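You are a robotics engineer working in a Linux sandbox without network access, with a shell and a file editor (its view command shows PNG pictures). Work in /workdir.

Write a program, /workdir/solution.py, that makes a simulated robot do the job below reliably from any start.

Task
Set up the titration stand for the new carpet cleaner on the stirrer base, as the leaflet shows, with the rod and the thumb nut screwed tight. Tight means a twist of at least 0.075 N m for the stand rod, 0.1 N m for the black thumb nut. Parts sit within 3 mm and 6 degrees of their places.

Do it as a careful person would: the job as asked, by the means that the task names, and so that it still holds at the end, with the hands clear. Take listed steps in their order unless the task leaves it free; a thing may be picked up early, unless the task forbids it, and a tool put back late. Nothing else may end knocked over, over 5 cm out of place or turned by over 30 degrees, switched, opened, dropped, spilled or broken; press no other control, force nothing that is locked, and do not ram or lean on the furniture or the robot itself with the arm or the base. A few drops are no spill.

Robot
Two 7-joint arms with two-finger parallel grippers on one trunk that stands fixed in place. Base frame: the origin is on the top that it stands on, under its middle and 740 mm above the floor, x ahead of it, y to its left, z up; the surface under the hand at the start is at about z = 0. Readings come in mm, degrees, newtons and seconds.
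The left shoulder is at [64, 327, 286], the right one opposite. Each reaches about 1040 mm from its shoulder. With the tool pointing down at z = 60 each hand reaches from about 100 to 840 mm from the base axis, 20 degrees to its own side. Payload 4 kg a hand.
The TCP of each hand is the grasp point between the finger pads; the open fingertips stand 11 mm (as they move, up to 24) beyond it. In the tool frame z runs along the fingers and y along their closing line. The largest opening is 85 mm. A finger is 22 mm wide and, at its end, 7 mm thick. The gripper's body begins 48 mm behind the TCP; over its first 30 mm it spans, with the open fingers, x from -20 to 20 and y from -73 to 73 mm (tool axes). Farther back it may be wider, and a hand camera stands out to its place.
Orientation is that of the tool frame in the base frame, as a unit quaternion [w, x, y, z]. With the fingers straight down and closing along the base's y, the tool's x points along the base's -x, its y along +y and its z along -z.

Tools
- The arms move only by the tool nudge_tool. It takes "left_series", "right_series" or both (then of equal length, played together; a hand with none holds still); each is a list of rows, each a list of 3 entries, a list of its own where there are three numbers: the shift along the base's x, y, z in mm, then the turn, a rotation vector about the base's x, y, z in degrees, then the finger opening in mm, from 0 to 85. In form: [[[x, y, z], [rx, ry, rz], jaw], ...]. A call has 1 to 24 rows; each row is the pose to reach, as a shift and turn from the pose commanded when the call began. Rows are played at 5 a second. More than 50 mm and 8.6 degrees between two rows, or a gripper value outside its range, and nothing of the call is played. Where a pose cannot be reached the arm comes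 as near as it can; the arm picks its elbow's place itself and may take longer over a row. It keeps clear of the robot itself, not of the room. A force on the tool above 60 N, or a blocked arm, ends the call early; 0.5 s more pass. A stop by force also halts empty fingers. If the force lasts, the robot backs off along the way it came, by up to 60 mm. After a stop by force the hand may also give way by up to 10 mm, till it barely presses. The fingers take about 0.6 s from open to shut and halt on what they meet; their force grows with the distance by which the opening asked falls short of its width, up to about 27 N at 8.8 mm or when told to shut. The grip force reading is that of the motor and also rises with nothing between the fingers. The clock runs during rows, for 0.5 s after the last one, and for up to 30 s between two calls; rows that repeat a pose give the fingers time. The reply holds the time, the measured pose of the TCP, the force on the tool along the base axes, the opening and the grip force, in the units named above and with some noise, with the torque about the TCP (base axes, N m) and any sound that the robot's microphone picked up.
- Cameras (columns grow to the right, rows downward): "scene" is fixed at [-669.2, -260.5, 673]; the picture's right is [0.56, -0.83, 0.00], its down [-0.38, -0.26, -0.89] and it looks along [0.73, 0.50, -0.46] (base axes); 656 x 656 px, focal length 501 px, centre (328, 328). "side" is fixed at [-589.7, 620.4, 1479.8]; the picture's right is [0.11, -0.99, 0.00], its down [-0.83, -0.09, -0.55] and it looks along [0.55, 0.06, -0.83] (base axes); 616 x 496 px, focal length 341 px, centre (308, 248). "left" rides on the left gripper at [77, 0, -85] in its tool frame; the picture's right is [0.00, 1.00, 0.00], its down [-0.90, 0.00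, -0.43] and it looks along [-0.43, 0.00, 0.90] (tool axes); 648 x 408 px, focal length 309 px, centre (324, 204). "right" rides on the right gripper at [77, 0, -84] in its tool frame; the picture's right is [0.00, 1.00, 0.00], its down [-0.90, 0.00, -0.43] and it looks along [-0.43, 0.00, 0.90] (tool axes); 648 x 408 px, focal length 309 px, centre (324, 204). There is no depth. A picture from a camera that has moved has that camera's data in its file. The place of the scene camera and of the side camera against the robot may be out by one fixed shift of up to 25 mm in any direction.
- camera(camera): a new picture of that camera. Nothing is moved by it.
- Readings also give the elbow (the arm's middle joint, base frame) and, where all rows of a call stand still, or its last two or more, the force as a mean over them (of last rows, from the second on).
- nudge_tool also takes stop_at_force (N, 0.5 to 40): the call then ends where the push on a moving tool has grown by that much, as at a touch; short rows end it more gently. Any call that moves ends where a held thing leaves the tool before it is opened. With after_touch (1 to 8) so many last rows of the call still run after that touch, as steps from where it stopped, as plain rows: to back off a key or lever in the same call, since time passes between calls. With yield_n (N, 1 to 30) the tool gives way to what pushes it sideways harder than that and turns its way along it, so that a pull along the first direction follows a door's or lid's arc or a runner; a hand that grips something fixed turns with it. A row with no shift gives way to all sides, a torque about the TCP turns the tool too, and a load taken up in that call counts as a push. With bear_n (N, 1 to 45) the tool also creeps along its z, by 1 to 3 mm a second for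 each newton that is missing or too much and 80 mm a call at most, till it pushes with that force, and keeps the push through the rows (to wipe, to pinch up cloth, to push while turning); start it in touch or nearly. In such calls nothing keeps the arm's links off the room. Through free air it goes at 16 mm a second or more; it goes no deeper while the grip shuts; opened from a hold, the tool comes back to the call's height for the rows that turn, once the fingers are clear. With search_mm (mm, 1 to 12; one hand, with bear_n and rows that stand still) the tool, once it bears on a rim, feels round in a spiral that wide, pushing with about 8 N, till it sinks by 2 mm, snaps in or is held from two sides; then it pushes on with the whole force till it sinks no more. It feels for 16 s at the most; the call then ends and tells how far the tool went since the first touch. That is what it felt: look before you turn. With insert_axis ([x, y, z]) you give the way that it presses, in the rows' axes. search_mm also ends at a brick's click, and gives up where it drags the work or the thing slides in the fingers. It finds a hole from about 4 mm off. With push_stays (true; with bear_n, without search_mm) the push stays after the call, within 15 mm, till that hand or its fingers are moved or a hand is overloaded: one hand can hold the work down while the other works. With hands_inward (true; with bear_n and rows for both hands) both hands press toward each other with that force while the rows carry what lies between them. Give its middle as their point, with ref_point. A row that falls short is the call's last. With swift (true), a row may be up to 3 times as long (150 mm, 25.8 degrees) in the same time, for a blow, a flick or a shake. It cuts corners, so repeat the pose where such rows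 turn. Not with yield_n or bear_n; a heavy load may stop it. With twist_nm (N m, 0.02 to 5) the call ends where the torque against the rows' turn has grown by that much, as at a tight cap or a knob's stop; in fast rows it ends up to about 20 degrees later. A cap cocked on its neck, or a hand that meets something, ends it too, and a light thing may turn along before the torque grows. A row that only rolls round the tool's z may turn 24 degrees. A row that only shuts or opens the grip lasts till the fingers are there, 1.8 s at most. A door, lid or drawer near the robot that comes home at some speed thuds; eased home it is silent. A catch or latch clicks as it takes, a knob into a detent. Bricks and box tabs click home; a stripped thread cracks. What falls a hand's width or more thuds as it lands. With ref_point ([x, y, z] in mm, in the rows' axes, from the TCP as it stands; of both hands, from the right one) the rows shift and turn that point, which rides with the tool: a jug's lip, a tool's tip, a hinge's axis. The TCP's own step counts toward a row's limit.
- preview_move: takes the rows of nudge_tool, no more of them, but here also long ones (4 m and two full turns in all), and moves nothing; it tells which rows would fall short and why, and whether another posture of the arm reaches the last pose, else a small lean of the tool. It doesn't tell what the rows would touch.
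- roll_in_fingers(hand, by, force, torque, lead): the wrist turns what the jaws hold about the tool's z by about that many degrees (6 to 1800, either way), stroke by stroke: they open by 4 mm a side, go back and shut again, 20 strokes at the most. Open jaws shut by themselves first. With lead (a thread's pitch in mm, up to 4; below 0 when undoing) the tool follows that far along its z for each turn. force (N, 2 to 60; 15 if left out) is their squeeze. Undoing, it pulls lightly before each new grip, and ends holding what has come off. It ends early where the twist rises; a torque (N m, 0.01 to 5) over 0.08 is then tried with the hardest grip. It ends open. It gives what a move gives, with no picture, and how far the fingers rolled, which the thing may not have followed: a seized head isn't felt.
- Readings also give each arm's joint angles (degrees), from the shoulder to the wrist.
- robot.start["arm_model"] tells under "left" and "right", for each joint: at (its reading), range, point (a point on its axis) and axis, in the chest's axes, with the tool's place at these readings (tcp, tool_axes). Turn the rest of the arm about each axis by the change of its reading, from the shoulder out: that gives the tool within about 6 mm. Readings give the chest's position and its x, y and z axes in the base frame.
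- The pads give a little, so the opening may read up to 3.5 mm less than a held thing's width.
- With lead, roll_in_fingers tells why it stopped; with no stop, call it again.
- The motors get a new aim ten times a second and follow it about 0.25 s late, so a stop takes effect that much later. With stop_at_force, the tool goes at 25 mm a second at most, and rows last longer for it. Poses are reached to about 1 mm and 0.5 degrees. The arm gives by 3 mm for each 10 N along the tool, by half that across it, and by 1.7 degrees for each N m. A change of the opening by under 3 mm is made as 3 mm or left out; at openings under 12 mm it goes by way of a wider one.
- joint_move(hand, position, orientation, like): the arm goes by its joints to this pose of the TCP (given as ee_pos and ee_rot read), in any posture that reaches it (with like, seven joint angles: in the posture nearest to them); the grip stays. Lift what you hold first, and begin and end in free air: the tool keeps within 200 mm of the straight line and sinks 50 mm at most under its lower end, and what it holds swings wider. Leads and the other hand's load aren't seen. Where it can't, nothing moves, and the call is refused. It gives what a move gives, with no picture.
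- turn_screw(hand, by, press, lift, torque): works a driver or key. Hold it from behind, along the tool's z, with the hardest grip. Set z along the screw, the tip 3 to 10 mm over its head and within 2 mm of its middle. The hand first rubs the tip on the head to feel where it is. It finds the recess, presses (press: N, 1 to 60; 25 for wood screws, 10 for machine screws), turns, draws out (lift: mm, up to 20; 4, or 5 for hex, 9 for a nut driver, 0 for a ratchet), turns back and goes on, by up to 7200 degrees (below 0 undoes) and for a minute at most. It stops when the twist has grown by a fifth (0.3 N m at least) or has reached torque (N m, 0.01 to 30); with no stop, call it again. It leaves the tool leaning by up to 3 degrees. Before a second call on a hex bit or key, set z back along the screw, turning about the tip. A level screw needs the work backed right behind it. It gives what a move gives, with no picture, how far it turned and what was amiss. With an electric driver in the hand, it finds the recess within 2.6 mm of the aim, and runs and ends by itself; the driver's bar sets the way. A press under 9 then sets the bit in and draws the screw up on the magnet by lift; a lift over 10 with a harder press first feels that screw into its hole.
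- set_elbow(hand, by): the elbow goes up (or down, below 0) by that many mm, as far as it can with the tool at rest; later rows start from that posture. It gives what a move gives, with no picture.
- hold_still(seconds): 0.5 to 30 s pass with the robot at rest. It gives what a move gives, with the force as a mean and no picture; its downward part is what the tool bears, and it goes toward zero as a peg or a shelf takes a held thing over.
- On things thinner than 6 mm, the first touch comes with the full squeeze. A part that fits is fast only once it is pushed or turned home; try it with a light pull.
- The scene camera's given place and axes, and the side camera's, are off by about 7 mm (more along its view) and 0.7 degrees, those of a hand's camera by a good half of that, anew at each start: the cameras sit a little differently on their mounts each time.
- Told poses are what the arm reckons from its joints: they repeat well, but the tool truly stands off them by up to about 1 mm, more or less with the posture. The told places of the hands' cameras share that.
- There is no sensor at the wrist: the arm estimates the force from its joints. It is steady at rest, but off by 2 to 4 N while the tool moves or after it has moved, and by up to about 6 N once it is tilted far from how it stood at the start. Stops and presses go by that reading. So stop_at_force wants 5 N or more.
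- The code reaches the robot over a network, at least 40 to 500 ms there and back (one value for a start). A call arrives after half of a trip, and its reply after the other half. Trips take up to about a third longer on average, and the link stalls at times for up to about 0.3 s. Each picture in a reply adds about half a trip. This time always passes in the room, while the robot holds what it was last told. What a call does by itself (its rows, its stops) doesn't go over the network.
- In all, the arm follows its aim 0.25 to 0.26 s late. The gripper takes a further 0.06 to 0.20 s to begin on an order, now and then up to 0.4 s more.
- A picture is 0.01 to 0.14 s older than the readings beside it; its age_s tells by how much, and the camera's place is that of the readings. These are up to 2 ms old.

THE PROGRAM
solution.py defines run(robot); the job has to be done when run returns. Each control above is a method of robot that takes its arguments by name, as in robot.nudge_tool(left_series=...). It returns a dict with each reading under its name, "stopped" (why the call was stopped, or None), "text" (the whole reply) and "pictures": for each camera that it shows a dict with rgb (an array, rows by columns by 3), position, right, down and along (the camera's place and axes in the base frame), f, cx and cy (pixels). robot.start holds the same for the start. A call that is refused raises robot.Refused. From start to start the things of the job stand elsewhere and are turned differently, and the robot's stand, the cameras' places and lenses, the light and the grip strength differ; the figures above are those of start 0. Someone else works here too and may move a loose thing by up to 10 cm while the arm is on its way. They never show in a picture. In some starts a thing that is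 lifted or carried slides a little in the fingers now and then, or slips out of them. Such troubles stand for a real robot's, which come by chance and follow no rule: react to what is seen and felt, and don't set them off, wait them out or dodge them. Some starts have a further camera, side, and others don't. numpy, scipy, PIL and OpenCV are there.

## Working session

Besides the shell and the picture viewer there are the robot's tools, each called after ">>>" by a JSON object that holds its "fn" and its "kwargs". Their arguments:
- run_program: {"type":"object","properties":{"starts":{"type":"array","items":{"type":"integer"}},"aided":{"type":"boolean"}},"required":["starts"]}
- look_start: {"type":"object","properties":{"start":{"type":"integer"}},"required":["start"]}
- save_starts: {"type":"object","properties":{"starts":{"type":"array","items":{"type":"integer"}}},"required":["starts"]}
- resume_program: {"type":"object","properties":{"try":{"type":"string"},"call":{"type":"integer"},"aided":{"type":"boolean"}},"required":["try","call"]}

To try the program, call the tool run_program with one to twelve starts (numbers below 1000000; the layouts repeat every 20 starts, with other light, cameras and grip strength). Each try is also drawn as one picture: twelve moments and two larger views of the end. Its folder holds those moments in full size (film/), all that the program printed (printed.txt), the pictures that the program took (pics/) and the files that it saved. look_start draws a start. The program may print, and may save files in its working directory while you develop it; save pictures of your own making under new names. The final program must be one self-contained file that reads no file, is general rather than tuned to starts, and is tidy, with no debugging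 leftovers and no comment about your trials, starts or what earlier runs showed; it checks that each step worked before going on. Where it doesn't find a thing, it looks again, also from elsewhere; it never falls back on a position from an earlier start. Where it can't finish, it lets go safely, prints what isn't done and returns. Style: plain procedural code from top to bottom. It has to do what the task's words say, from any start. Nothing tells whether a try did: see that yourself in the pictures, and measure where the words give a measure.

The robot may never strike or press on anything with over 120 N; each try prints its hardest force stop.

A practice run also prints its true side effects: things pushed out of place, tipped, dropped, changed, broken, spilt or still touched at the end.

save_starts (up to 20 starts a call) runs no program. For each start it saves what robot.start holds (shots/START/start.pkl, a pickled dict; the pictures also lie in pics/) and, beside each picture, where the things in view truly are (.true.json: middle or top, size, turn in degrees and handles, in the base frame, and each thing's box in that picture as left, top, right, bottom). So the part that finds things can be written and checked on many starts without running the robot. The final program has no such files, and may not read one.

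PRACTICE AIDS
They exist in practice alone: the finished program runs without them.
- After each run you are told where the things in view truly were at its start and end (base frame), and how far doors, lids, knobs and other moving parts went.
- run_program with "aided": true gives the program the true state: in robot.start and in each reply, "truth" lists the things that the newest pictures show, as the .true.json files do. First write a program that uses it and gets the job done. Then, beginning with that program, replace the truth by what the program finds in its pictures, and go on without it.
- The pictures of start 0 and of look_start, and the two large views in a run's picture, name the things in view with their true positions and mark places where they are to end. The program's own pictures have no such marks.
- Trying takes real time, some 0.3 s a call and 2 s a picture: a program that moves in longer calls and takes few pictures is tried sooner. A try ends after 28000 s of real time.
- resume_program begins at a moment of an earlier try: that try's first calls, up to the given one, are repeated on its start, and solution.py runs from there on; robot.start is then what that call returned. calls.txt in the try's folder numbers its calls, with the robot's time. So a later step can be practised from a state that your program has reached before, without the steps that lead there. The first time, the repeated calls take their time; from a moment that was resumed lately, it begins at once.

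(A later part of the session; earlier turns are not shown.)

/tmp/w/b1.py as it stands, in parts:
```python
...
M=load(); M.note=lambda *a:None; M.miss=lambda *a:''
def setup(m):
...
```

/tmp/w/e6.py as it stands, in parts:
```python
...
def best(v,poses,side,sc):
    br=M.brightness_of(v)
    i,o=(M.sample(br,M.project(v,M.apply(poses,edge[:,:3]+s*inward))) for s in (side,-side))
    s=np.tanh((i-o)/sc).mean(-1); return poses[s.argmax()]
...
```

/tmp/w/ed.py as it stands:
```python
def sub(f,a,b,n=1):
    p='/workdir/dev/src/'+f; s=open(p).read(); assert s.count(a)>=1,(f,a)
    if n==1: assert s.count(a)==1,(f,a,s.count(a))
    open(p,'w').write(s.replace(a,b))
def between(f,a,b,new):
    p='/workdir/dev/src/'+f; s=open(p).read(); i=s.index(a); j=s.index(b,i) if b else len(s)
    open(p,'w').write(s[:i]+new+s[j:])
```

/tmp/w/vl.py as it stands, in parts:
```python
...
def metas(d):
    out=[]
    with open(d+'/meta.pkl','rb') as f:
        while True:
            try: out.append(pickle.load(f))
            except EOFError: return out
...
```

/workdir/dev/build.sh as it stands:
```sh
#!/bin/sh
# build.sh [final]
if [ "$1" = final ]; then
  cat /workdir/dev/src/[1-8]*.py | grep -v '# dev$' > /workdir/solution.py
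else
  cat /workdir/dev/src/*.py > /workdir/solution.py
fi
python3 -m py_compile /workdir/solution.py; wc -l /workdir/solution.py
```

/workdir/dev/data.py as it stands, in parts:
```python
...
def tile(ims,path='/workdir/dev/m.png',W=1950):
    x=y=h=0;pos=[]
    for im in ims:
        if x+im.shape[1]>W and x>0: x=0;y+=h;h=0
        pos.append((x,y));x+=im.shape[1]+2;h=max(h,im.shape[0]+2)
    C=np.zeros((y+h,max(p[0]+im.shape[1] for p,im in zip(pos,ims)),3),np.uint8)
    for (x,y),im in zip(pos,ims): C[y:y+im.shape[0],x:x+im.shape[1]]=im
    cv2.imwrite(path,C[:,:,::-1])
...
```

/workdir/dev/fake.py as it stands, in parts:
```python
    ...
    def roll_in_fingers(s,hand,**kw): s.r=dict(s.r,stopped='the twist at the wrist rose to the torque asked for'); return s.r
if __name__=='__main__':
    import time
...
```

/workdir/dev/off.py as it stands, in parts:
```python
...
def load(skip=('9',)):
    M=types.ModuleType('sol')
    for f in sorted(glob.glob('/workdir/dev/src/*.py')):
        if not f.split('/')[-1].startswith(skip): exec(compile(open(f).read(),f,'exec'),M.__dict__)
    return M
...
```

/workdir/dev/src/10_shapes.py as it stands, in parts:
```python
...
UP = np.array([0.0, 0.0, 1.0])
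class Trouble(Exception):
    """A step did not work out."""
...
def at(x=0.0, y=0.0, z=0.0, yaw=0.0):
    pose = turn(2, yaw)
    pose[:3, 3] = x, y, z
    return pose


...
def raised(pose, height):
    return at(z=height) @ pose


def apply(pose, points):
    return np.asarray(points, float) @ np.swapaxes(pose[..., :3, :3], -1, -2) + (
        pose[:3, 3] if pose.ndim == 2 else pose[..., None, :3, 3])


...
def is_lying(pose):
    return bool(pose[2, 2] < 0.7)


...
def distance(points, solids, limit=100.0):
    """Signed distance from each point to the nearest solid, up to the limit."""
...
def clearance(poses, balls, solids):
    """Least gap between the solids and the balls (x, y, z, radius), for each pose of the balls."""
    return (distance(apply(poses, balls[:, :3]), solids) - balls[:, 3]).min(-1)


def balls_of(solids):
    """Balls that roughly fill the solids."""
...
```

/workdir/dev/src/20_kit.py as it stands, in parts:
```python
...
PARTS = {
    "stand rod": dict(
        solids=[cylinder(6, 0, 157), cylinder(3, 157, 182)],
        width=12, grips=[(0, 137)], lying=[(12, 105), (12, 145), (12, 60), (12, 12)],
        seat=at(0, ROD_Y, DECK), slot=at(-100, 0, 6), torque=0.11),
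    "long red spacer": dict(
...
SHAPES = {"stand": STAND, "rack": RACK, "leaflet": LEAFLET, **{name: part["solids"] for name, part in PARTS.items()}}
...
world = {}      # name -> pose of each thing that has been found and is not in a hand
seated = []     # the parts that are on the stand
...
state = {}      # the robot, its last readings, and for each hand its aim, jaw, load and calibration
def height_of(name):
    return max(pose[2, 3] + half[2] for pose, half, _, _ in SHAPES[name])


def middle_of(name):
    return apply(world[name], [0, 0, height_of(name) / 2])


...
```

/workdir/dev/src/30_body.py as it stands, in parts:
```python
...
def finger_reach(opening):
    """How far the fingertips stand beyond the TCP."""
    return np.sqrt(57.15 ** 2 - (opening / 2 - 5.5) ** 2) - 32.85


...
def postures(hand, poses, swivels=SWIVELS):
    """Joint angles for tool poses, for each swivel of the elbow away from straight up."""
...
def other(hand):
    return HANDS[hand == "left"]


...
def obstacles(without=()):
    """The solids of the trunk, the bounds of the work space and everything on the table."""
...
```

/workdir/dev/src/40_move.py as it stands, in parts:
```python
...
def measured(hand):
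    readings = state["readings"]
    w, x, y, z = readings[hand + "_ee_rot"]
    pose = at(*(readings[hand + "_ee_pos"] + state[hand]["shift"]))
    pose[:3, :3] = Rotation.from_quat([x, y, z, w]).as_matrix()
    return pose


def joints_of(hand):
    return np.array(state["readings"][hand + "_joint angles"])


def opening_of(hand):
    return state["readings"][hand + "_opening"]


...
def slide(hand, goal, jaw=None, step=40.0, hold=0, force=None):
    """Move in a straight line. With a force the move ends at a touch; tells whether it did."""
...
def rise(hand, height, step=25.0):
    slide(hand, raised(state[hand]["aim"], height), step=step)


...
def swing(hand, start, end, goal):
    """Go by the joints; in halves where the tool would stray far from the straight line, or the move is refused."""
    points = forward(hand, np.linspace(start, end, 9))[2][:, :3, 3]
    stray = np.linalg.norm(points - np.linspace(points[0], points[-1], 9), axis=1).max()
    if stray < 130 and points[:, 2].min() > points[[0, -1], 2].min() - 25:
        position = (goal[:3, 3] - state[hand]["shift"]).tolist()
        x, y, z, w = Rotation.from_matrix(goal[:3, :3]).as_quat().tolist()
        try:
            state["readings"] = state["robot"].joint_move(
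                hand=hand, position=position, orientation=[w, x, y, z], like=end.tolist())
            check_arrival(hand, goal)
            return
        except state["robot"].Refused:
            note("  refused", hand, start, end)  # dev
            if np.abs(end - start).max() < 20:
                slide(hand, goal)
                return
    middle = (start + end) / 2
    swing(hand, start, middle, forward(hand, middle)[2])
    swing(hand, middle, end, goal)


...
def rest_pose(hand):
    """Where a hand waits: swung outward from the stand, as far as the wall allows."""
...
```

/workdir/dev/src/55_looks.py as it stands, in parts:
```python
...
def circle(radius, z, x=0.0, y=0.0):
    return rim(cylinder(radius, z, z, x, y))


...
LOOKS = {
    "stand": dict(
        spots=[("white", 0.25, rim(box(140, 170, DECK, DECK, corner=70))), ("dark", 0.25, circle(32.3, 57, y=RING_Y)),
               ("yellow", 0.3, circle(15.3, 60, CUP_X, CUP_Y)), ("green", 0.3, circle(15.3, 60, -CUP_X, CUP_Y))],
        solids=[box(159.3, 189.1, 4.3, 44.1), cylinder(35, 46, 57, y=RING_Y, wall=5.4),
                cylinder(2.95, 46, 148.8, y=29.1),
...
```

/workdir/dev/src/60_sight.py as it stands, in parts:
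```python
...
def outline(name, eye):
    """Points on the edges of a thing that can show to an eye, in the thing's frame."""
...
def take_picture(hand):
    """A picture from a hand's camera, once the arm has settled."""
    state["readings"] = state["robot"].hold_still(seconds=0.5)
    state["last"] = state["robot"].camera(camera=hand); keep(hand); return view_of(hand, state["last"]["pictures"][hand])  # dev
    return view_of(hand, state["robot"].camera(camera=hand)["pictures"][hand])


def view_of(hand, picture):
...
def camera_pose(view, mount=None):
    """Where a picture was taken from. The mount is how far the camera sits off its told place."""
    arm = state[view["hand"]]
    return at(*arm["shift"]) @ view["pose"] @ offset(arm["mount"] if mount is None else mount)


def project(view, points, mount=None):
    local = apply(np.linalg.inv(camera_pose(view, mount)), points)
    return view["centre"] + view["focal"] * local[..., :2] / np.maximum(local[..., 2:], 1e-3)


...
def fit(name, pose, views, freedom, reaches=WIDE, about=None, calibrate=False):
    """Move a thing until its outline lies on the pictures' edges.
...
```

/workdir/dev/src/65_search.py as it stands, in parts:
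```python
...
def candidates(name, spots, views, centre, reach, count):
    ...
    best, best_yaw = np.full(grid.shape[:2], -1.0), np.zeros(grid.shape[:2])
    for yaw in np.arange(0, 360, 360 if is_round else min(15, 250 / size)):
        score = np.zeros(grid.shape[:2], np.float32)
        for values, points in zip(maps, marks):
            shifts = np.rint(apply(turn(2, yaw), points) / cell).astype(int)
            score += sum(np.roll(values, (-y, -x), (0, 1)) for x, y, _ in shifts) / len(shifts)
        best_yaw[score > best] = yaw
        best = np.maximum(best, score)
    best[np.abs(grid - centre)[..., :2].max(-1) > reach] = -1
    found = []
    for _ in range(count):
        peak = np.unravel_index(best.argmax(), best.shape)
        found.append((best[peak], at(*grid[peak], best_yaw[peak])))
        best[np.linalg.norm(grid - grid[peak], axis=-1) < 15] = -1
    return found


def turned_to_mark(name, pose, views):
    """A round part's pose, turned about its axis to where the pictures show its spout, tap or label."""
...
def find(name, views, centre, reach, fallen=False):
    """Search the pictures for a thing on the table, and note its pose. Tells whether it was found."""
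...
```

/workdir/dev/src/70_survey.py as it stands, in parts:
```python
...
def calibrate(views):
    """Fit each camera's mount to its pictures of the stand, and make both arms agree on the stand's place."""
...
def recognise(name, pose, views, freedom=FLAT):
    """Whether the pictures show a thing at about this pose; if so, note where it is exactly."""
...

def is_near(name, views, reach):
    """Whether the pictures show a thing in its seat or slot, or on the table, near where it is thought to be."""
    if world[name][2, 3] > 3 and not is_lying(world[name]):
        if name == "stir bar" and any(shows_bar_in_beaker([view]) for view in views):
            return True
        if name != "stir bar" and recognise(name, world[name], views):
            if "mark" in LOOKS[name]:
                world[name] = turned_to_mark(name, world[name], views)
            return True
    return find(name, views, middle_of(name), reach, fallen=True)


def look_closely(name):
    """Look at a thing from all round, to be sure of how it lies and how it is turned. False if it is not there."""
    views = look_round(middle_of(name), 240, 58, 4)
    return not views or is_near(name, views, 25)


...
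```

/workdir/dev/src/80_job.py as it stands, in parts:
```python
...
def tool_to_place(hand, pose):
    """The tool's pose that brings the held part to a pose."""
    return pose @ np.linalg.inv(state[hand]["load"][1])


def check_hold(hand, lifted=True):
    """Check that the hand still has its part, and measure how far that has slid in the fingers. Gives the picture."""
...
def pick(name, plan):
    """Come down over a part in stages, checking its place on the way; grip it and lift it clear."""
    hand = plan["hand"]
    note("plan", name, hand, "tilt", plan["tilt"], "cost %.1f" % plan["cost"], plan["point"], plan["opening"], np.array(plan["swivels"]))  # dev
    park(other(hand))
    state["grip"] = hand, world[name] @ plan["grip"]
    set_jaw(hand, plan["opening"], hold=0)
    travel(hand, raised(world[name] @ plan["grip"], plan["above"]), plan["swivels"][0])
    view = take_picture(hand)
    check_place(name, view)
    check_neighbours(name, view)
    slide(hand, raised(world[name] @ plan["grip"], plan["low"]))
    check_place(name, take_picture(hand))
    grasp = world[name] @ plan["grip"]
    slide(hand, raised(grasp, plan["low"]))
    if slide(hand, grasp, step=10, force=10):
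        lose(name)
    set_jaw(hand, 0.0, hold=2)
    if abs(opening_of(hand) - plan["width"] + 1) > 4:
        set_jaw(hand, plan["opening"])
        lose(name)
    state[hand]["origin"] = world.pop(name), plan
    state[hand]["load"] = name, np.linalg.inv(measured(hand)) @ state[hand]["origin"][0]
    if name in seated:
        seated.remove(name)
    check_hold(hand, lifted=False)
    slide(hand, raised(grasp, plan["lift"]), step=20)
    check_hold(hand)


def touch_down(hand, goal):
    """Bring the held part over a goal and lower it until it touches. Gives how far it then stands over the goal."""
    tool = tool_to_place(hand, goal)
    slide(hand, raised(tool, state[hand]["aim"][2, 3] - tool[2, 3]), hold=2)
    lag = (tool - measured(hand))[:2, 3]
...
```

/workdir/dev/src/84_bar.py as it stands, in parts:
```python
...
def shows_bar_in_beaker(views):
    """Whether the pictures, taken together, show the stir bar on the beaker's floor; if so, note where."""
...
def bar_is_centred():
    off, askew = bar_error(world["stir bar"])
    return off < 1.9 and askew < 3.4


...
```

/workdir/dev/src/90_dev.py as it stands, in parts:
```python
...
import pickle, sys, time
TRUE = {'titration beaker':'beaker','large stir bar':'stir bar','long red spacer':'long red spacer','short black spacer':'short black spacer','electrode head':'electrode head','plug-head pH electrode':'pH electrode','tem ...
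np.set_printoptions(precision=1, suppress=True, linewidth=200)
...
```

View /workdir/dev/m.png

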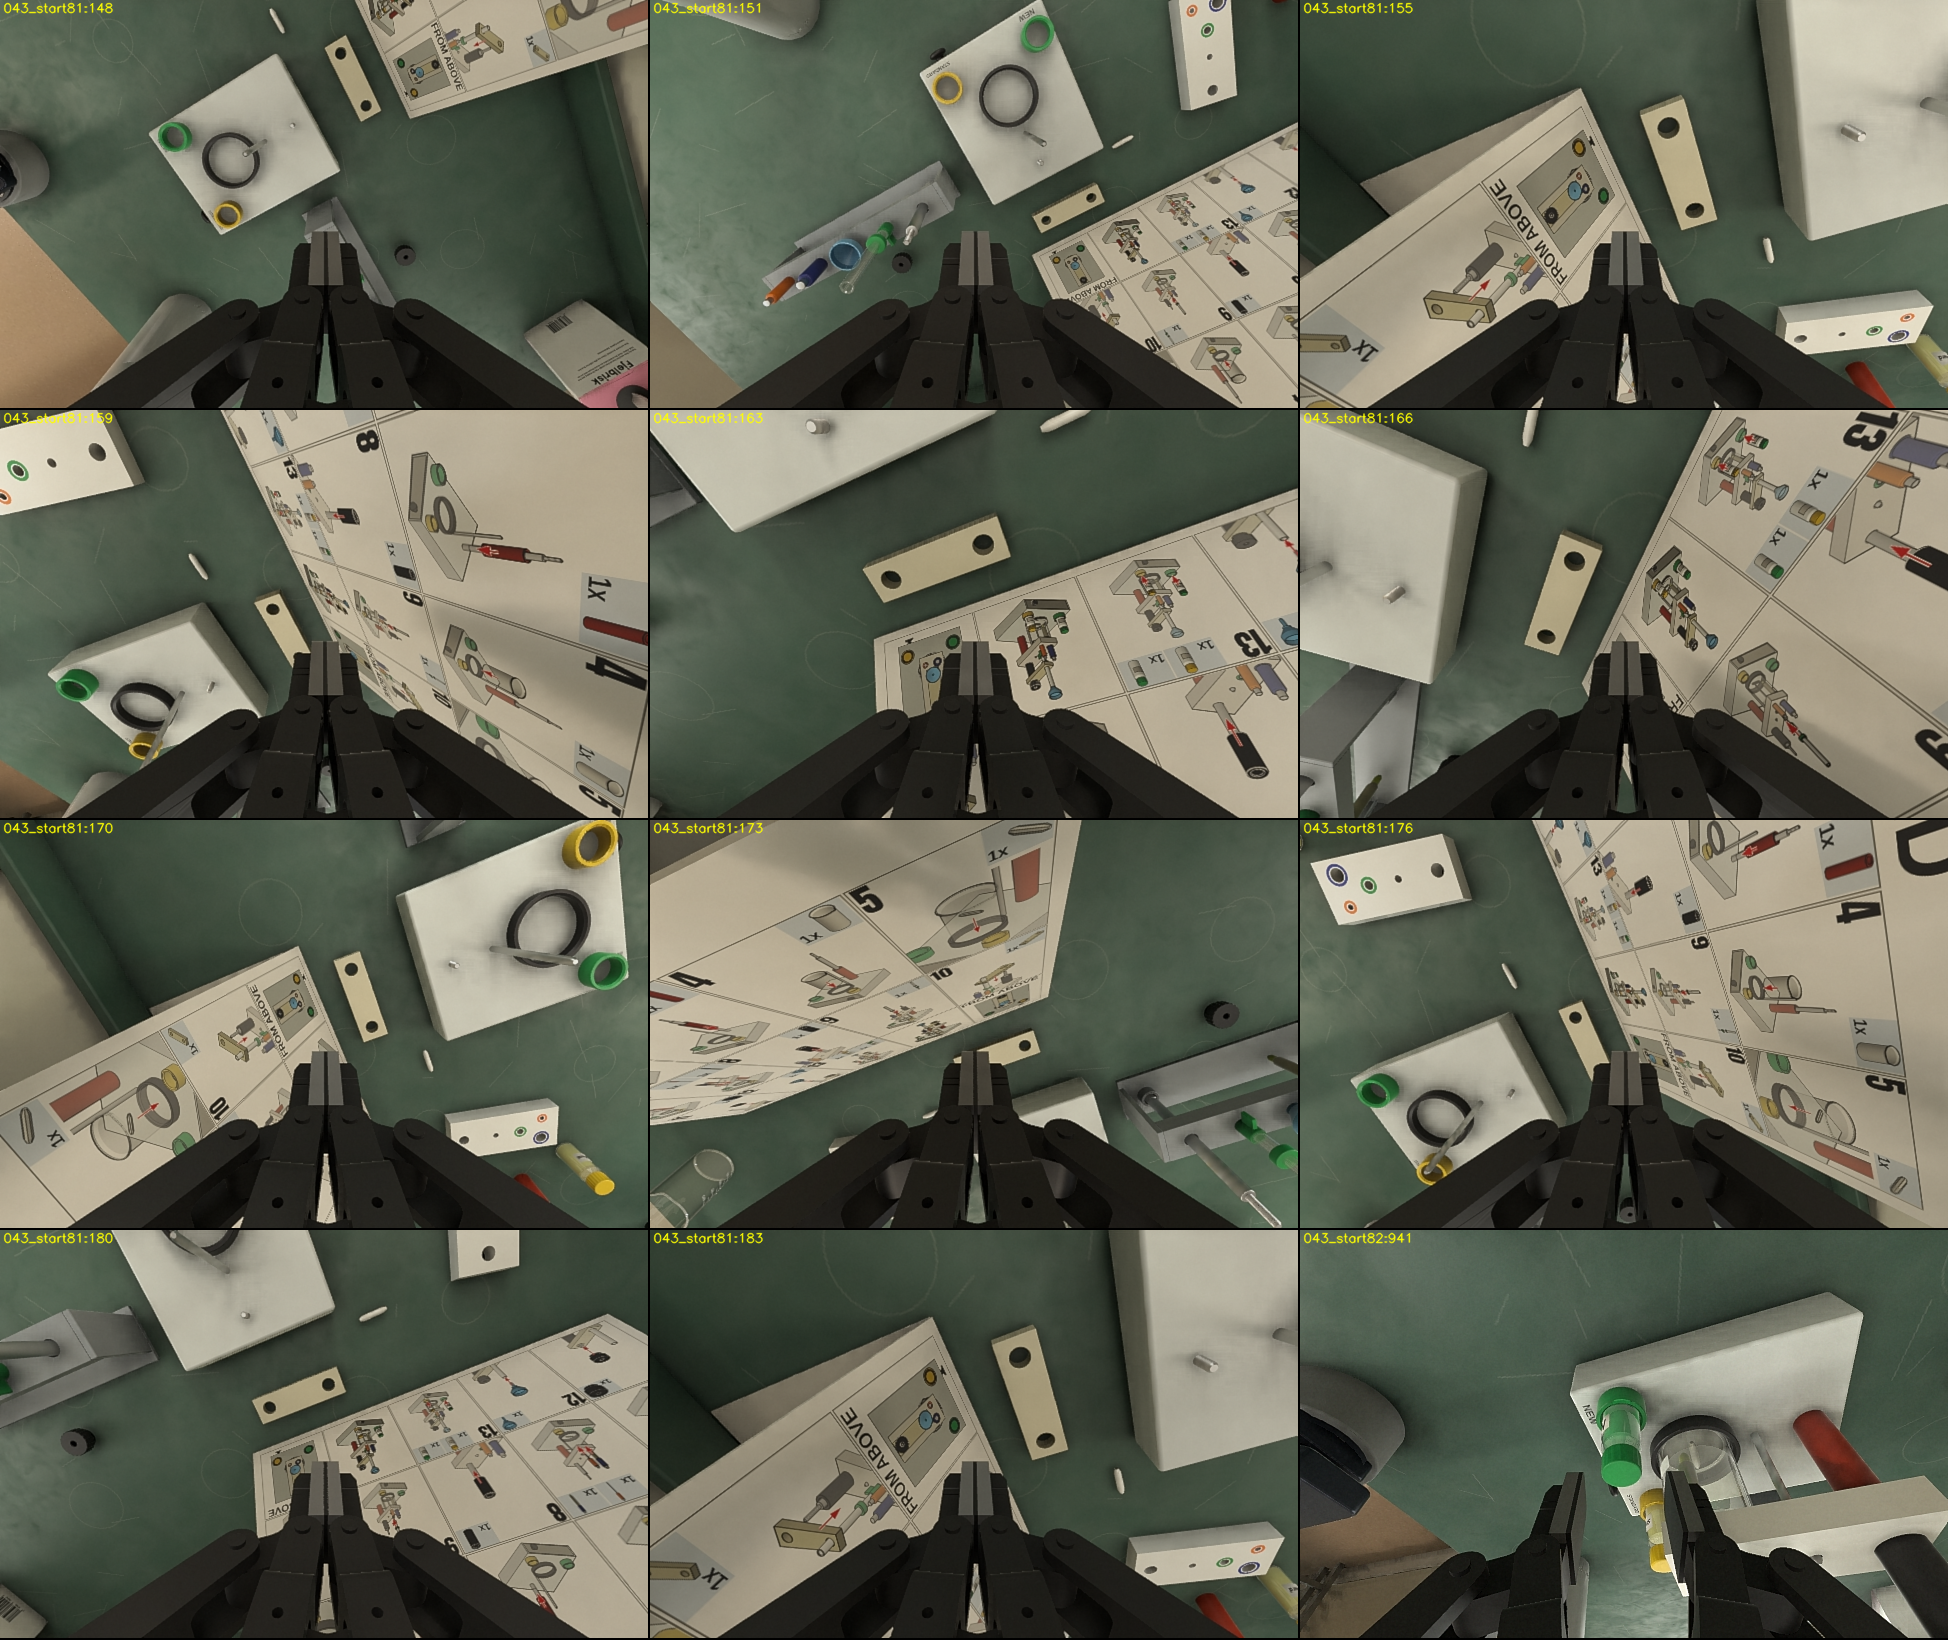

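```bash
cd /tmp/w; cat > u1.py <<'EOF'
from b1 import *
import json,glob,sys
from scipy.spatial.transform import Rotation
def uview(run,n,opening=0):
    f=glob.glob('/workdir/runs/%s/pics/%03d_*.png'%(run,n))[0]; hand=f.split('_')[-1][:-4]
    d=json.load(open(f[:-3]+'json')); d['rgb']=cv2.imread(f)[:,:,::-1].copy()
    cam=M.at(*d['position']); cam[:3,:3]=Rotation.from_matrix(np.array([d['right'],d['down'],d['along']]).T).as_matrix()
    m=M.at(77,0,-85); m[:3,:3]=Rotation.from_matrix(np.array([[0,1,0],[-.903,0,-.43],[-.43,0,.903]]).T).as_matrix()
    tool=cam@np.linalg.inv(m); x,y,z,w=Rotation.from_matrix(tool[:3,:3]).as_quat()
    R={hand+'_ee_pos':tool[:3,3],hand+'_ee_rot':[w,x,y,z],hand+'_opening':opening}
    R[hand+'_joint angles']=M.postures(hand,tool)[0]; o=M.other(hand); R[o+'_joint angles']=M.postures(o,M.rest_pose(o))[0]
    M.state['readings']=R
    return M.view_of(hand,d)
def init(stand,**things):
    M.world.clear(); M.seated.clear(); M.state.update(clutter=85)
    for h in M.HANDS: M.state[h]=dict(mount=np.zeros(6),shift=np.zeros(3),load=None,jaw=0,aim=np.eye(4))
    M.world['stand']=M.at(stand[0],stand[1],0,stand[2])@M.at(y=6.5); M.world['rack']=M.world['stand']@M.at(250,40)
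    for n,p in M.PARTS.items():
        if 'slot' in p: M.world[n]=M.world['rack']@p['slot']
    for k,v in things.items(): M.world[k.replace('_',' ')]=M.at(v[0],v[1],0,v[2])@M.at(y=-96.5*(k=='leaflet'))
def nums(run): return [int(f.split('/')[-1].split('_')[0]) for f in sorted(glob.glob('/workdir/runs/%s/pics/*_[lr]*.png'%run))]
if __name__=='__main__':
    M.note=print
    init((308,-145,-90),leaflet=(618,-4,-89),beaker=(462,296,-43),stir_bar=(428,-28,-89),long_red_spacer=(351,208,2),short_black_spacer=(178,370,97),electrode_head=(366,100,-100),burette_arm=(479,-135,0),green_vial=(349,383,58),yellow_vial=(285,176,-52),thumb_nut=(433,-396,83))
    run='043_start81'; N=[n for n in nums(run) if 0<n<115]
    vs=[uview(run,n,85) for n in N[-12:]]; print(M.calibrate(vs),M.state['right'],M.world['stand'][:3,3])
    vs=[uview(run,n) for n in (141,144,148,151)]
    name='stand rod'; slot=M.world[name]
    print('slot',M.fit(name,slot,vs,M.FLAT)[1])
    M.world[name]=M.at(376,-238)
    print(M.is_near(name,vs,230),M.middle_of(name),M.world[name][:3,2])
    print(M.is_near(name,[uview(run,n) for n in (155,159,163,166)],25),M.middle_of(name),M.world[name][:3,2])
    print('gap',M.clearance(M.world[name],M.balls_of(M.SHAPES[name]),M.obstacles(without=[name])))
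    ims=[lab(cv2.imread(glob.glob('/workdir/runs/%s/pics/%03d_*.png'%(run,n))[0])[:,:,::-1].copy(),str(n)) for n in (126,131,135)]+[lab(cv2.imread(glob.glob('/workdir/runs/043_start82/pics/%03d_*.png'%n)[0])[:,:,::-1].copy(),'82:'+str(n)) for n in (900,911,944)]
    tile(ims)
EOF
python3 u1.py; grep -n "def find(" -A22 /workdir/dev/src/65_search.py
```

```text
calibrate left 6 0.90  [ 1.05  2.47 -0.63 -0.14 -0.06  0.29]
calibrate right 6 0.92  [-1.74  2.99 -7.14 -0.03  0.32 -0.12]
True {'mount': array([-1.74,  2.99, -7.14, -0.03,  0.32, -0.12]), 'shift': array([ 0.91,  0.41, -0.04]), 'load': None, 'jaw': 0, 'aim': array([[ 1.  ,  0.  ,  0.  ,  0.91],
       [ 0.  ,  1.  ,  0.  ,  0.41],
       [ 0.  ,  0.  ,  1.  , -0.04],
       [ 0.  ,  0.  ,  0.  ,  1.  ]])} [ 315.19 -144.94    0.  ]
slot 0.7841542
    find stand rod  0.38 0.10 
    find stand rod  0.35 0.15 
    find stand rod  0.34 0.08 
    find stand rod lying 0.75 0.79 
    find stand rod lying 0.75 0.71 
    find stand rod lying 0.73 0.78 
    find stand rod lying 0.73 0.71 
    find stand rod lying 0.72 0.85 
    find stand rod lying 0.72 0.42 
True [ 332.28 -433.11    7.  ] [ 0.01 -1.   -0.02]
False [ 332.28 -433.11    7.  ] [ 0.01 -1.   -0.02]
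gap -5.914567244931796
95:def find(name, views, centre, reach, fallen=False):
96-    """Search the pictures for a thing on the table, and note its pose. Tells whether it was found."""
97-    rests = [(np.eye(4), LOOKS[name]["spots"])] if "spots" in LOOKS[name] else []
98-    best = SURE
99-    for rest, spots in rests + ([fallen_look(name)] if fallen and "fallen" in LOOKS[name] else []):
100-        for score, place in candidates(name, spots, views, centre * [1, 1, 0], reach, 3):
101-            for pose in [place @ rest, place @ turn(2, 180.0) @ rest][:(1 + is_lying(rest)) * (score > best)]:
102-                pose, support = fit(name, pose, views, FLAT)
103-                if "mark" in LOOKS[name]:
104-                    pose = turned_to_mark(name, pose, views)
105-                if is_lying(rest):
106-                    pose = on_table(name, fit(name, pose, views, (2, 2, 1.5, 0, 2, 2), NARROW)[0])
107-                pose, support = fit(name, pose, views, FLAT, NARROW)
108-                note("    find", name, "lying" * bool(is_lying(rest)), "%.2f %.2f" % (score, support), miss(name, pose))  # dev
109-                if score * support > best:
110-                    best, world[name] = score * support, pose
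111-    return best > SURE
```

View /workdir/dev/m.png

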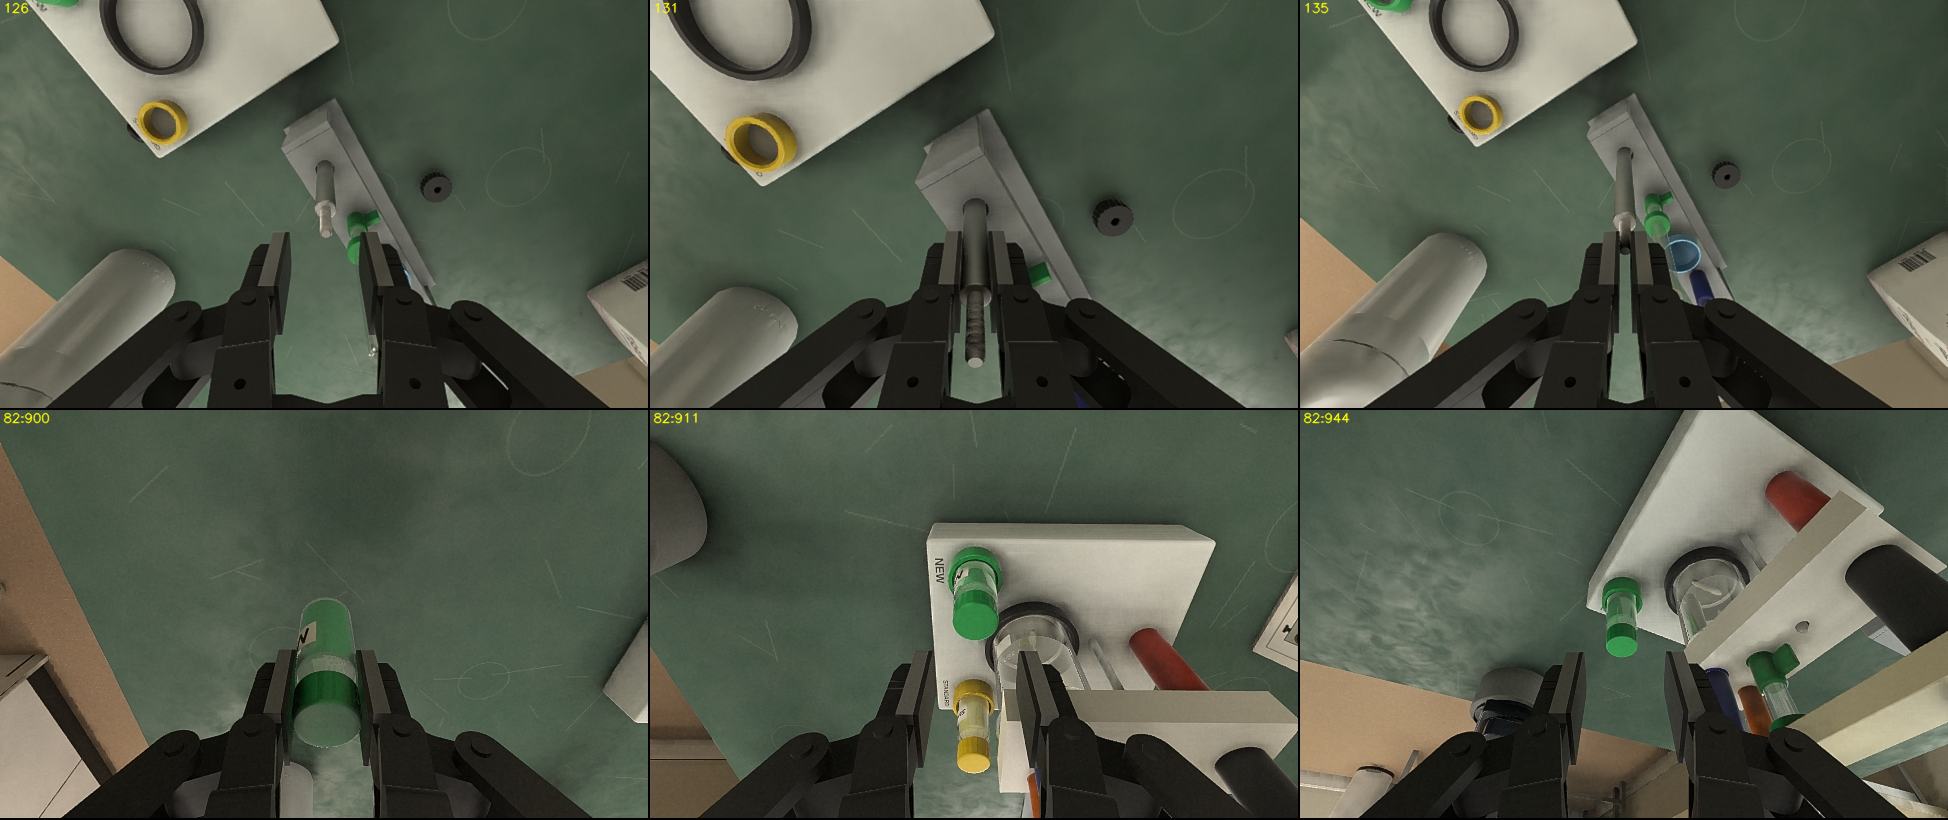

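```bash
cd /workdir; grep -n "def check_hold" -A26 dev/src/80_job.py; grep -n "in beaker" dev/src/84_bar.py; cat > /tmp/w/bb.py <<'EOF'
from b1 import *
import glob,os
np.set_printoptions(precision=1,suppress=True)
ST=[(367.7,205.06,-135),(226.3,63.6,-135),(315,-95,-90),(315,-145,-90)]
out=[]
for d in sorted(glob.glob('/workdir/runs/041_*')):
    ms=metas(d.split('/')[-1]); idx=[i for i,m in enumerate(ms) if m['tag'].startswith('look_into') or m['caller']=='look_into_beaker']
    nxt=[m for m in ms[idx[-1]+1:]][0]
    s=nxt['world']['stand']; S=M.at(*[(x,y,0,a) for x,y,a in ST if np.hypot(x-s[0,3],y-s[1,3])<10][0])
    est=(np.linalg.inv(s@M.at(y=M.RING_Y))@nxt['world']['stir bar'])[:2,3]
    t=[t for t in ms[idx[-1]]['truth'] if t['name']=='large stir bar'][0]; b=[t for t in ms[idx[-1]]['truth'] if t['name']=='titration beaker'][0]
    inv=np.linalg.inv(S@M.at(y=M.RING_Y)); tr=M.apply(inv,t['centre'])[:2]
    v=setup(ms[idx[-1]])
    print(d[-2:],ms[idx[-1]]['hand'],len(idx),'est',est,'true',tr,'err',est-tr,'%.1f'%np.linalg.norm(tr),'beaker',M.apply(inv,b['centre'])[:2],'stand err',M.apply(np.linalg.inv(S),s[:3,3])[:2],'cam h %.0f'%M.camera_pose(v)[2,3],'tool',M.apply(inv,v['tool'][:3,3])[:2])
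EOF
cd /tmp/w; python3 bb.py
```

```text
22:def check_hold(hand, lifted=True):
23-    """Check that the hand still has its part, and measure how far that has slid in the fingers. Gives the picture."""
24-    name, hold = state[hand]["load"]
25-    if is_empty(hand):
26-        raise Trouble(f"the {name} slipped out")
27-    view, grip = take_picture(hand), np.linalg.inv(hold)
28-    about = at(*grip[:3, 3], np.degrees(np.arctan2(-grip[0, 1], grip[1, 1])))
29-    freedom = CREEP.get(name, (0, 0.5, 3, 0, 0, 2)) if lifted else (0, 2, 0, 0, 0, 2)
30-    crept = [np.zeros(6)] + [side * step for step in np.diag(freedom)[[0, 3]] if step.any() for side in (1.3, -1.3)]
31-    guesses = [(slid, change, WIDE) for slid in (0, 7, -7, 14, 21) for change in crept]
32-    best, pose = 0.35, view["tool"] @ hold
33-    for slid, change, reaches in [(0, crept[0], NARROW)] + guesses * lifted:
34-        guess = raised(view["tool"] @ hold, -slid) @ about @ offset(change) @ np.linalg.inv(about)
35-        fitted, support = fit(name, guess, [view], freedom, reaches, about)
36-        if support > best + 0.07 * (reaches is WIDE) and name != "stir bar":
37-            best, pose = support, fitted
38-        if best > 0.8:
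39-            break
40-    note("    hold", name, "%.2f" % best, "op", opening_of(hand), (np.linalg.inv(view["tool"] @ hold @ about) @ pose @ about)[:3, 3], miss(name, pose))  # dev
41-    state[hand]["load"] = name, np.linalg.inv(view["tool"]) @ pose
42-    view["screens"] += placed(pose, SHAPES[name])
43-    return view
44-
45-
46-def pick(name, plan):
47-    """Come down over a part in stages, checking its place on the way; grip it and lift it clear."""
48-    hand = plan["hand"]
41:    note("  in beaker", len(views), "%.2f" % score, (np.linalg.inv(seat) @ pose)[:2, 3], "%.1f" % heading(np.linalg.inv(seat) @ pose), miss("stir bar", pose))  # dev
72 right 4 est [ 1.  -0.5] true [ 0.5 -0.4] err [ 0.5 -0.2] 0.6 beaker [-0.9 -0.4] stand err [ 0.3 -0.9] cam h 263 tool [84.2  5.3]
73 right 9 est [-0.5 -0. ] true [0.  0.9] err [-0.5 -0.9] 0.9 beaker [1.  0.9] stand err [-0.1 -0.5] cam h 381 tool [ 64.  -55.8]
74 left 4 est [-1.3 -0.5] true [-1.6  0.4] err [ 0.3 -0.8] 1.6 beaker [-0.2  0.4] stand err [-0.4 -0.7] cam h 263 tool [83.9  5.8]
75 right 4 est [1.  0.5] true [-0.8  0.3] err [1.8 0.2] 0.8 beaker [-0.8  0.3] stand err [-0.9  0.7] cam h 268 tool [83.7  6.9]
76 left 4 est [-0.  -0.3] true [0.6 0.3] err [-0.6 -0.6] 0.7 beaker [-0.8  0.3] stand err [0.1 0.2] cam h 264 tool [-38.1   6.3]
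77 right 4 est [ 1.  -0.5] true [0.6 0.3] err [ 0.4 -0.8] 0.7 beaker [0.6 0.3] stand err [-0.3  0.6] cam h 268 tool [-38.2   7.2]
78 right 4 est [-0.2  1.2] true [-0.8  1.7] err [ 0.5 -0.5] 1.9 beaker [-0.1 -0.4] stand err [ 0.6 -0. ] cam h 269 tool [85.2  6.7]
79 left 4 est [0.  0.8] true [-0.2  1.8] err [ 0.2 -1. ] 1.8 beaker [-0.9  1.1] stand err [-0.3  0.7] cam h 262 tool [83.9  7.5]
80 left 7 est [-0.3 -1. ] true [-0.1 -0.4] err [-0.2 -0.6] 0.4 beaker [-0.1 -0.4] stand err [ 0.1 -0.5] cam h 363 tool [ 66.3 -36.4]
86 left 6 est [-0.2 -1. ] true [ 0.5 -0.4] err [-0.8 -0.6] 0.6 beaker [-0.9 -0.4] stand err [-0.1  0.3] cam h 370 tool [ 53.4 -46.5]
88 right 4 est [-1.  -0.8] true [-0.8  0.3] err [-0.2 -1.1] 0.8 beaker [-0.1 -0.4] stand err [-0.6 -0.4] cam h 256 tool [83.6  5.5]
90 right 4 est [1.2 1. ] true [1.  0.9] err [0.2 0.1] 1.3 beaker [1.  0.9] stand err [-0.   0.1] cam h 268 tool [-39.7 -11.5]
```

```bash
cd /tmp/w; python3 - <<'EOF'
from ed import *
sub('80_job.py','''        raise Trouble(f"the {name} slipped out")
    view, grip = take_picture(hand), np.linalg.inv(hold)
''','''        raise Trouble(f"the {name} slipped out")
    if "slot" in PARTS[name] and opening_of(hand) < state[hand]["origin"][1]["width"] - 4.5:
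        # Only its thin top is left between the fingertips.
        tips = apply(np.linalg.inv(hold), [0, 0, finger_reach(opening_of(hand))])
        hold = hold @ at(z=tips[2] + 10 - height_of(name))
    view, grip = take_picture(hand), np.linalg.inv(hold)
''')
sub('80_job.py','''    slide(hand, raised(grasp, plan["lift"]), step=20)
    check_hold(hand)
''','''    slide(hand, raised(grasp, plan["lift"]), step=20)
    check_hold(hand)
    sag = (tool_to_place(hand, state[hand]["origin"][0]) - grasp)[2, 3]
    if sag > 22:
        raise Trouble(f"the {name} has slid too far in the fingers")
    if sag > 5:
        rise(hand, sag)
''')
sub('65_search.py','''    best[np.abs(grid - centre)[..., :2].max(-1) > reach] = -1
''','''    best[np.abs(grid - centre)[..., :2].max(-1) > reach] = -1
    if name in PARTS:
        best[distance(grid + 3 * UP, obstacles(without=PARTS)) < 3] = -1
''')
sub('65_search.py','''                if score * support > best:
''','''                in_furniture = is_lying(pose) and clearance(pose, balls_of(SHAPES[name]), obstacles(without=PARTS)) < -3
                if score * support > best and not in_furniture:
''')
between('70_survey.py','def is_near(','\n\ndef look_closely','''def is_near(name, views, reach):
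    """Whether the pictures show a thing in its seat or slot, or on the table, near where it is thought to be."""
    places = [world[name]] if world[name][2, 3] > 3 and not is_lying(world[name]) else []
    if "slot" in PARTS.get(name, {}):
        places.append(world["rack"] @ PARTS[name]["slot"])
    for place in places:
        if name == "stir bar" and any(shows_bar_in_beaker([view]) for view in views):
            return True
        if name != "stir bar" and recognise(name, place, views):
            if "mark" in LOOKS[name]:
                world[name] = turned_to_mark(name, world[name], views)
            return True
    return find(name, views, middle_of(name), reach, fallen=True)
''')
sub('84_bar.py','off < 1.9','off < 1.5')
EOF
cat > u2.py <<'EOF'
from u1 import *
M.note=print
def world():
    init((308,-145,-90),leaflet=(618,-4,-89),beaker=(462,296,-43),stir_bar=(428,-28,-89),long_red_spacer=(351,208,2),short_black_spacer=(178,370,97),electrode_head=(366,100,-100),burette_arm=(479,-135,0),green_vial=(349,383,58),yellow_vial=(285,176,-52),thumb_nut=(433,-396,83))
world(); run='043_start81'; N=[n for n in nums(run) if 0<n<115]
M.calibrate([uview(run,n,85) for n in N[-12:]])
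name='stand rod'; slot=M.world[name]
for ns in ((141,144,148,151),(170,173,176,180)):
    vs=[uview(run,n) for n in ns]
    M.world[name]=M.at(376,-238); print(M.is_near(name,vs,230),M.middle_of(name))
    M.world[name]=M.at(376,-238); print('table only',M.find(name,vs,M.middle_of(name),230,True),M.middle_of(name))
# the slid rod
v=uview(run,131,11); M.world.pop(name); M.state['right']['load']=name,np.linalg.inv(v['tool'])@slot; M.state['right']['origin']=slot,dict(width=12)
v=uview(run,135,5.2); M.take_picture=lambda h:v
for i in range(3):
    M.check_hold('right'); print((v['tool']@M.state['right']['load'][1])[:3,3], np.linalg.inv(M.state['right']['load'][1])[:3,3])
im=cv2.imread('/workdir/runs/043_start81/pics/135_right.png')[:,:,::-1]; im=cv2.resize(im,None,fx=3,fy=3,interpolation=cv2.INTER_CUBIC)
P=v['tool']@M.state['right']['load'][1]
for p in M.project(v,M.apply(P,M.outline(name,M.apply(np.linalg.inv(P),M.camera_pose(v)[:3,3]))[:,:3])): cv2.circle(im,tuple(int(x*3+1) for x in p),1,(255,0,255),-1)
tile([im[300:900,700:1300].copy()])
EOF
python3 u2.py
```

```text
calibrate left 6 0.90  [ 1.05  2.47 -0.63 -0.14 -0.06  0.29]
calibrate right 6 0.92  [-1.74  2.99 -7.14 -0.03  0.32 -0.12]
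    recognise stand rod 0.78 
True [ 355.72 -295.02   97.  ]
    find stand rod  0.38 0.10 
    find stand rod  0.34 0.08 
    find stand rod  0.32 0.18 
    find stand rod lying 0.65 0.13 
    find stand rod lying 0.65 0.07 
    find stand rod lying 0.63 0.17 
    find stand rod lying 0.63 0.13 
    find stand rod lying 0.63 nan 
    find stand rod lying 0.63 nan 
table only False [ 376. -238.   91.]
    recognise stand rod 0.89 
True [ 356.27 -295.05   97.  ]
    find stand rod  0.41 0.37 
    find stand rod  0.36 0.48 
    find stand rod  0.36 0.53 
    find stand rod lying 0.90 0.69 
    find stand rod lying 0.90 0.66 
    find stand rod lying 0.85 0.55 
    find stand rod lying 0.85 0.52 
    find stand rod lying 0.80 0.43 
    find stand rod lying 0.80 0.49 
table only True [ 152.43 -389.87    7.17]
    hold stand rod 0.80 op 5.2 [ 0.   -0.57  0.87] 
[ 353.69 -295.12   65.55] [  0.39   0.27 195.36]
    hold stand rod 0.79 op 5.2 [ 0.   -0.02 -1.65] 
[ 353.68 -295.11   63.03] [  0.4    0.28 197.88]
    hold stand rod 0.79 op 5.2 [ 0.   -0.   -1.64] 
[ 353.68 -295.11   63.04] [  0.4    0.28 197.87]
```

View /workdir/dev/m.png

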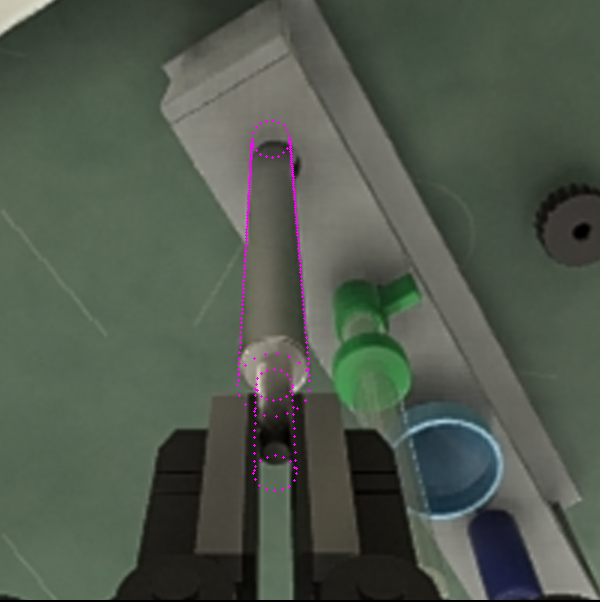

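```bash
cd /workdir; grep -h "hold " runs/041_start*/log.txt | sed -E 's/.*hold (.*) [0-9.]+ op ([0-9.]+) .*/\1 \2/' | awk '{v=$NF; $NF=""; if(!($0 in mn)||v<mn[$0])mn[$0]=v; if(v>mx[$0])mx[$0]=v} END{for(k in mn) print k,mn[k],mx[k]}'; cat dev/drop.sh; sh dev/drop.sh '[]' 1
```

```text
stand rod  11.9 12.1
thumb nut  27.6 30.1
short black spacer  22.3 24.1
temperature probe  13.2 13.7
green vial  24.8 24.9
yellow vial  24.5 24.9
pH electrode  17.1 17.7
electrode head  58.0 58.1
beaker  59.1 59.7
stir bar  8.2 8.5
burette  11.9 12.1
long red spacer  21.9 24.1
burette arm  29.9 30.1
funnel  34.3 35.9
#!/bin/sh
sh /workdir/dev/build.sh; sed "s/DROPLIST/$1/; s/DROPCOUNT/$2/" /workdir/dev/exp_drop.py >> /workdir/solution.py; python3 -m py_compile /workdir/solution.py
1917 /workdir/solution.py
```

>>> {"fn": "run_program", "kwargs": {"starts": [81], "aided": true}}

```text
start 81: the program ran to its end; ended at 1595 s after 712 calls; force stops 0; side effects: none; picture: runs/044_start81/film.png
truly, at the start (base frame, mm): titration beaker middle [462.0, 296.0, 41.0], turned -43.0 degrees; large stir bar middle [428.0, -28.0, 4.0], turned -89.0 degrees; long red spacer middle [351.0, 208.0, 41.0], turned 2.0 degrees; short black spacer middle [178.0, 370.0, 25.0], turned 97.0 degrees; electrode head middle [366.0, 100.0, 10.0], turned -100.0 degrees; plug-head pH electrode middle [355.0, -445.0, 77.0], turned -90.0 degrees; temperature probe middle [355.0, -495.0, 78.0], turned -90.0 degrees; short burette middle [359.0, -345.0, 140.0], turned -90.0 degrees; burette arm middle [479.0, -135.0, 6.0], turned 0.0 degrees; burette funnel middle [355.0, -395.0, 98.0], turned -90.0 degrees; green cleaner vial middle [349.0, 383.0, 33.0], turned 58.0 degrees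; yellow cleaner vial middle [285.0, 176.0, 33.0], turned -52.0 degrees; stand rod middle [355.0, -295.0, 98.0], turned -90.0 degrees; black thumb nut middle [433.0, -396.0, 10.0], turned 83.0 degrees; leaflet middle [618.0, -4.0, 133.0], turned -89.0 degrees; light switch rocker middle [735.0, 300.0, 453.0], turned to 7.0 degrees (shut -7.0, open 7.0)
truly, at the end (base frame, mm): titration beaker middle [295.0, -145.0, 86.0], turned -91.0 degrees; large stir bar middle [296.0, -145.0, 53.0], turned -90.0 degrees; long red spacer middle [386.0, -145.0, 86.0], turned 66.0 degrees; short black spacer middle [385.0, -145.0, 171.0], turned -8.0 degrees; electrode head middle [334.0, -145.0, 136.0], turned -90.0 degrees; plug-head pH electrode middle [287.0, -130.0, 129.0], turned 76.0 degrees; temperature probe middle [287.0, -161.0, 130.0], turned -15.0 degrees; short burette middle [319.0, -145.0, 192.0], turned -90.0 degrees; burette arm middle [350.0, -146.0, 201.0], turned -90.0 degrees; burette funnel middle [315.0, -144.0, 278.0], turned -44.0 degrees; green cleaner vial middle [253.0, -87.0, 78.0], turned -89.0 degrees; yellow cleaner vial middle [252.0, -202.0, 78.0], turned -89.0 degrees; stand rod middle [385.0, -145.0, 137.0], turned -117.0 degrees; black thumb nut middle [385.0, -145.0, 217.0], turned 39.0 degrees
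truly, parts that move: light switch rocker turns from -7 (shut) to 7 (open) degrees: 7 at the start, 7 to 7 on the way, 7 at the end
[]
The titration stand is set up.
```

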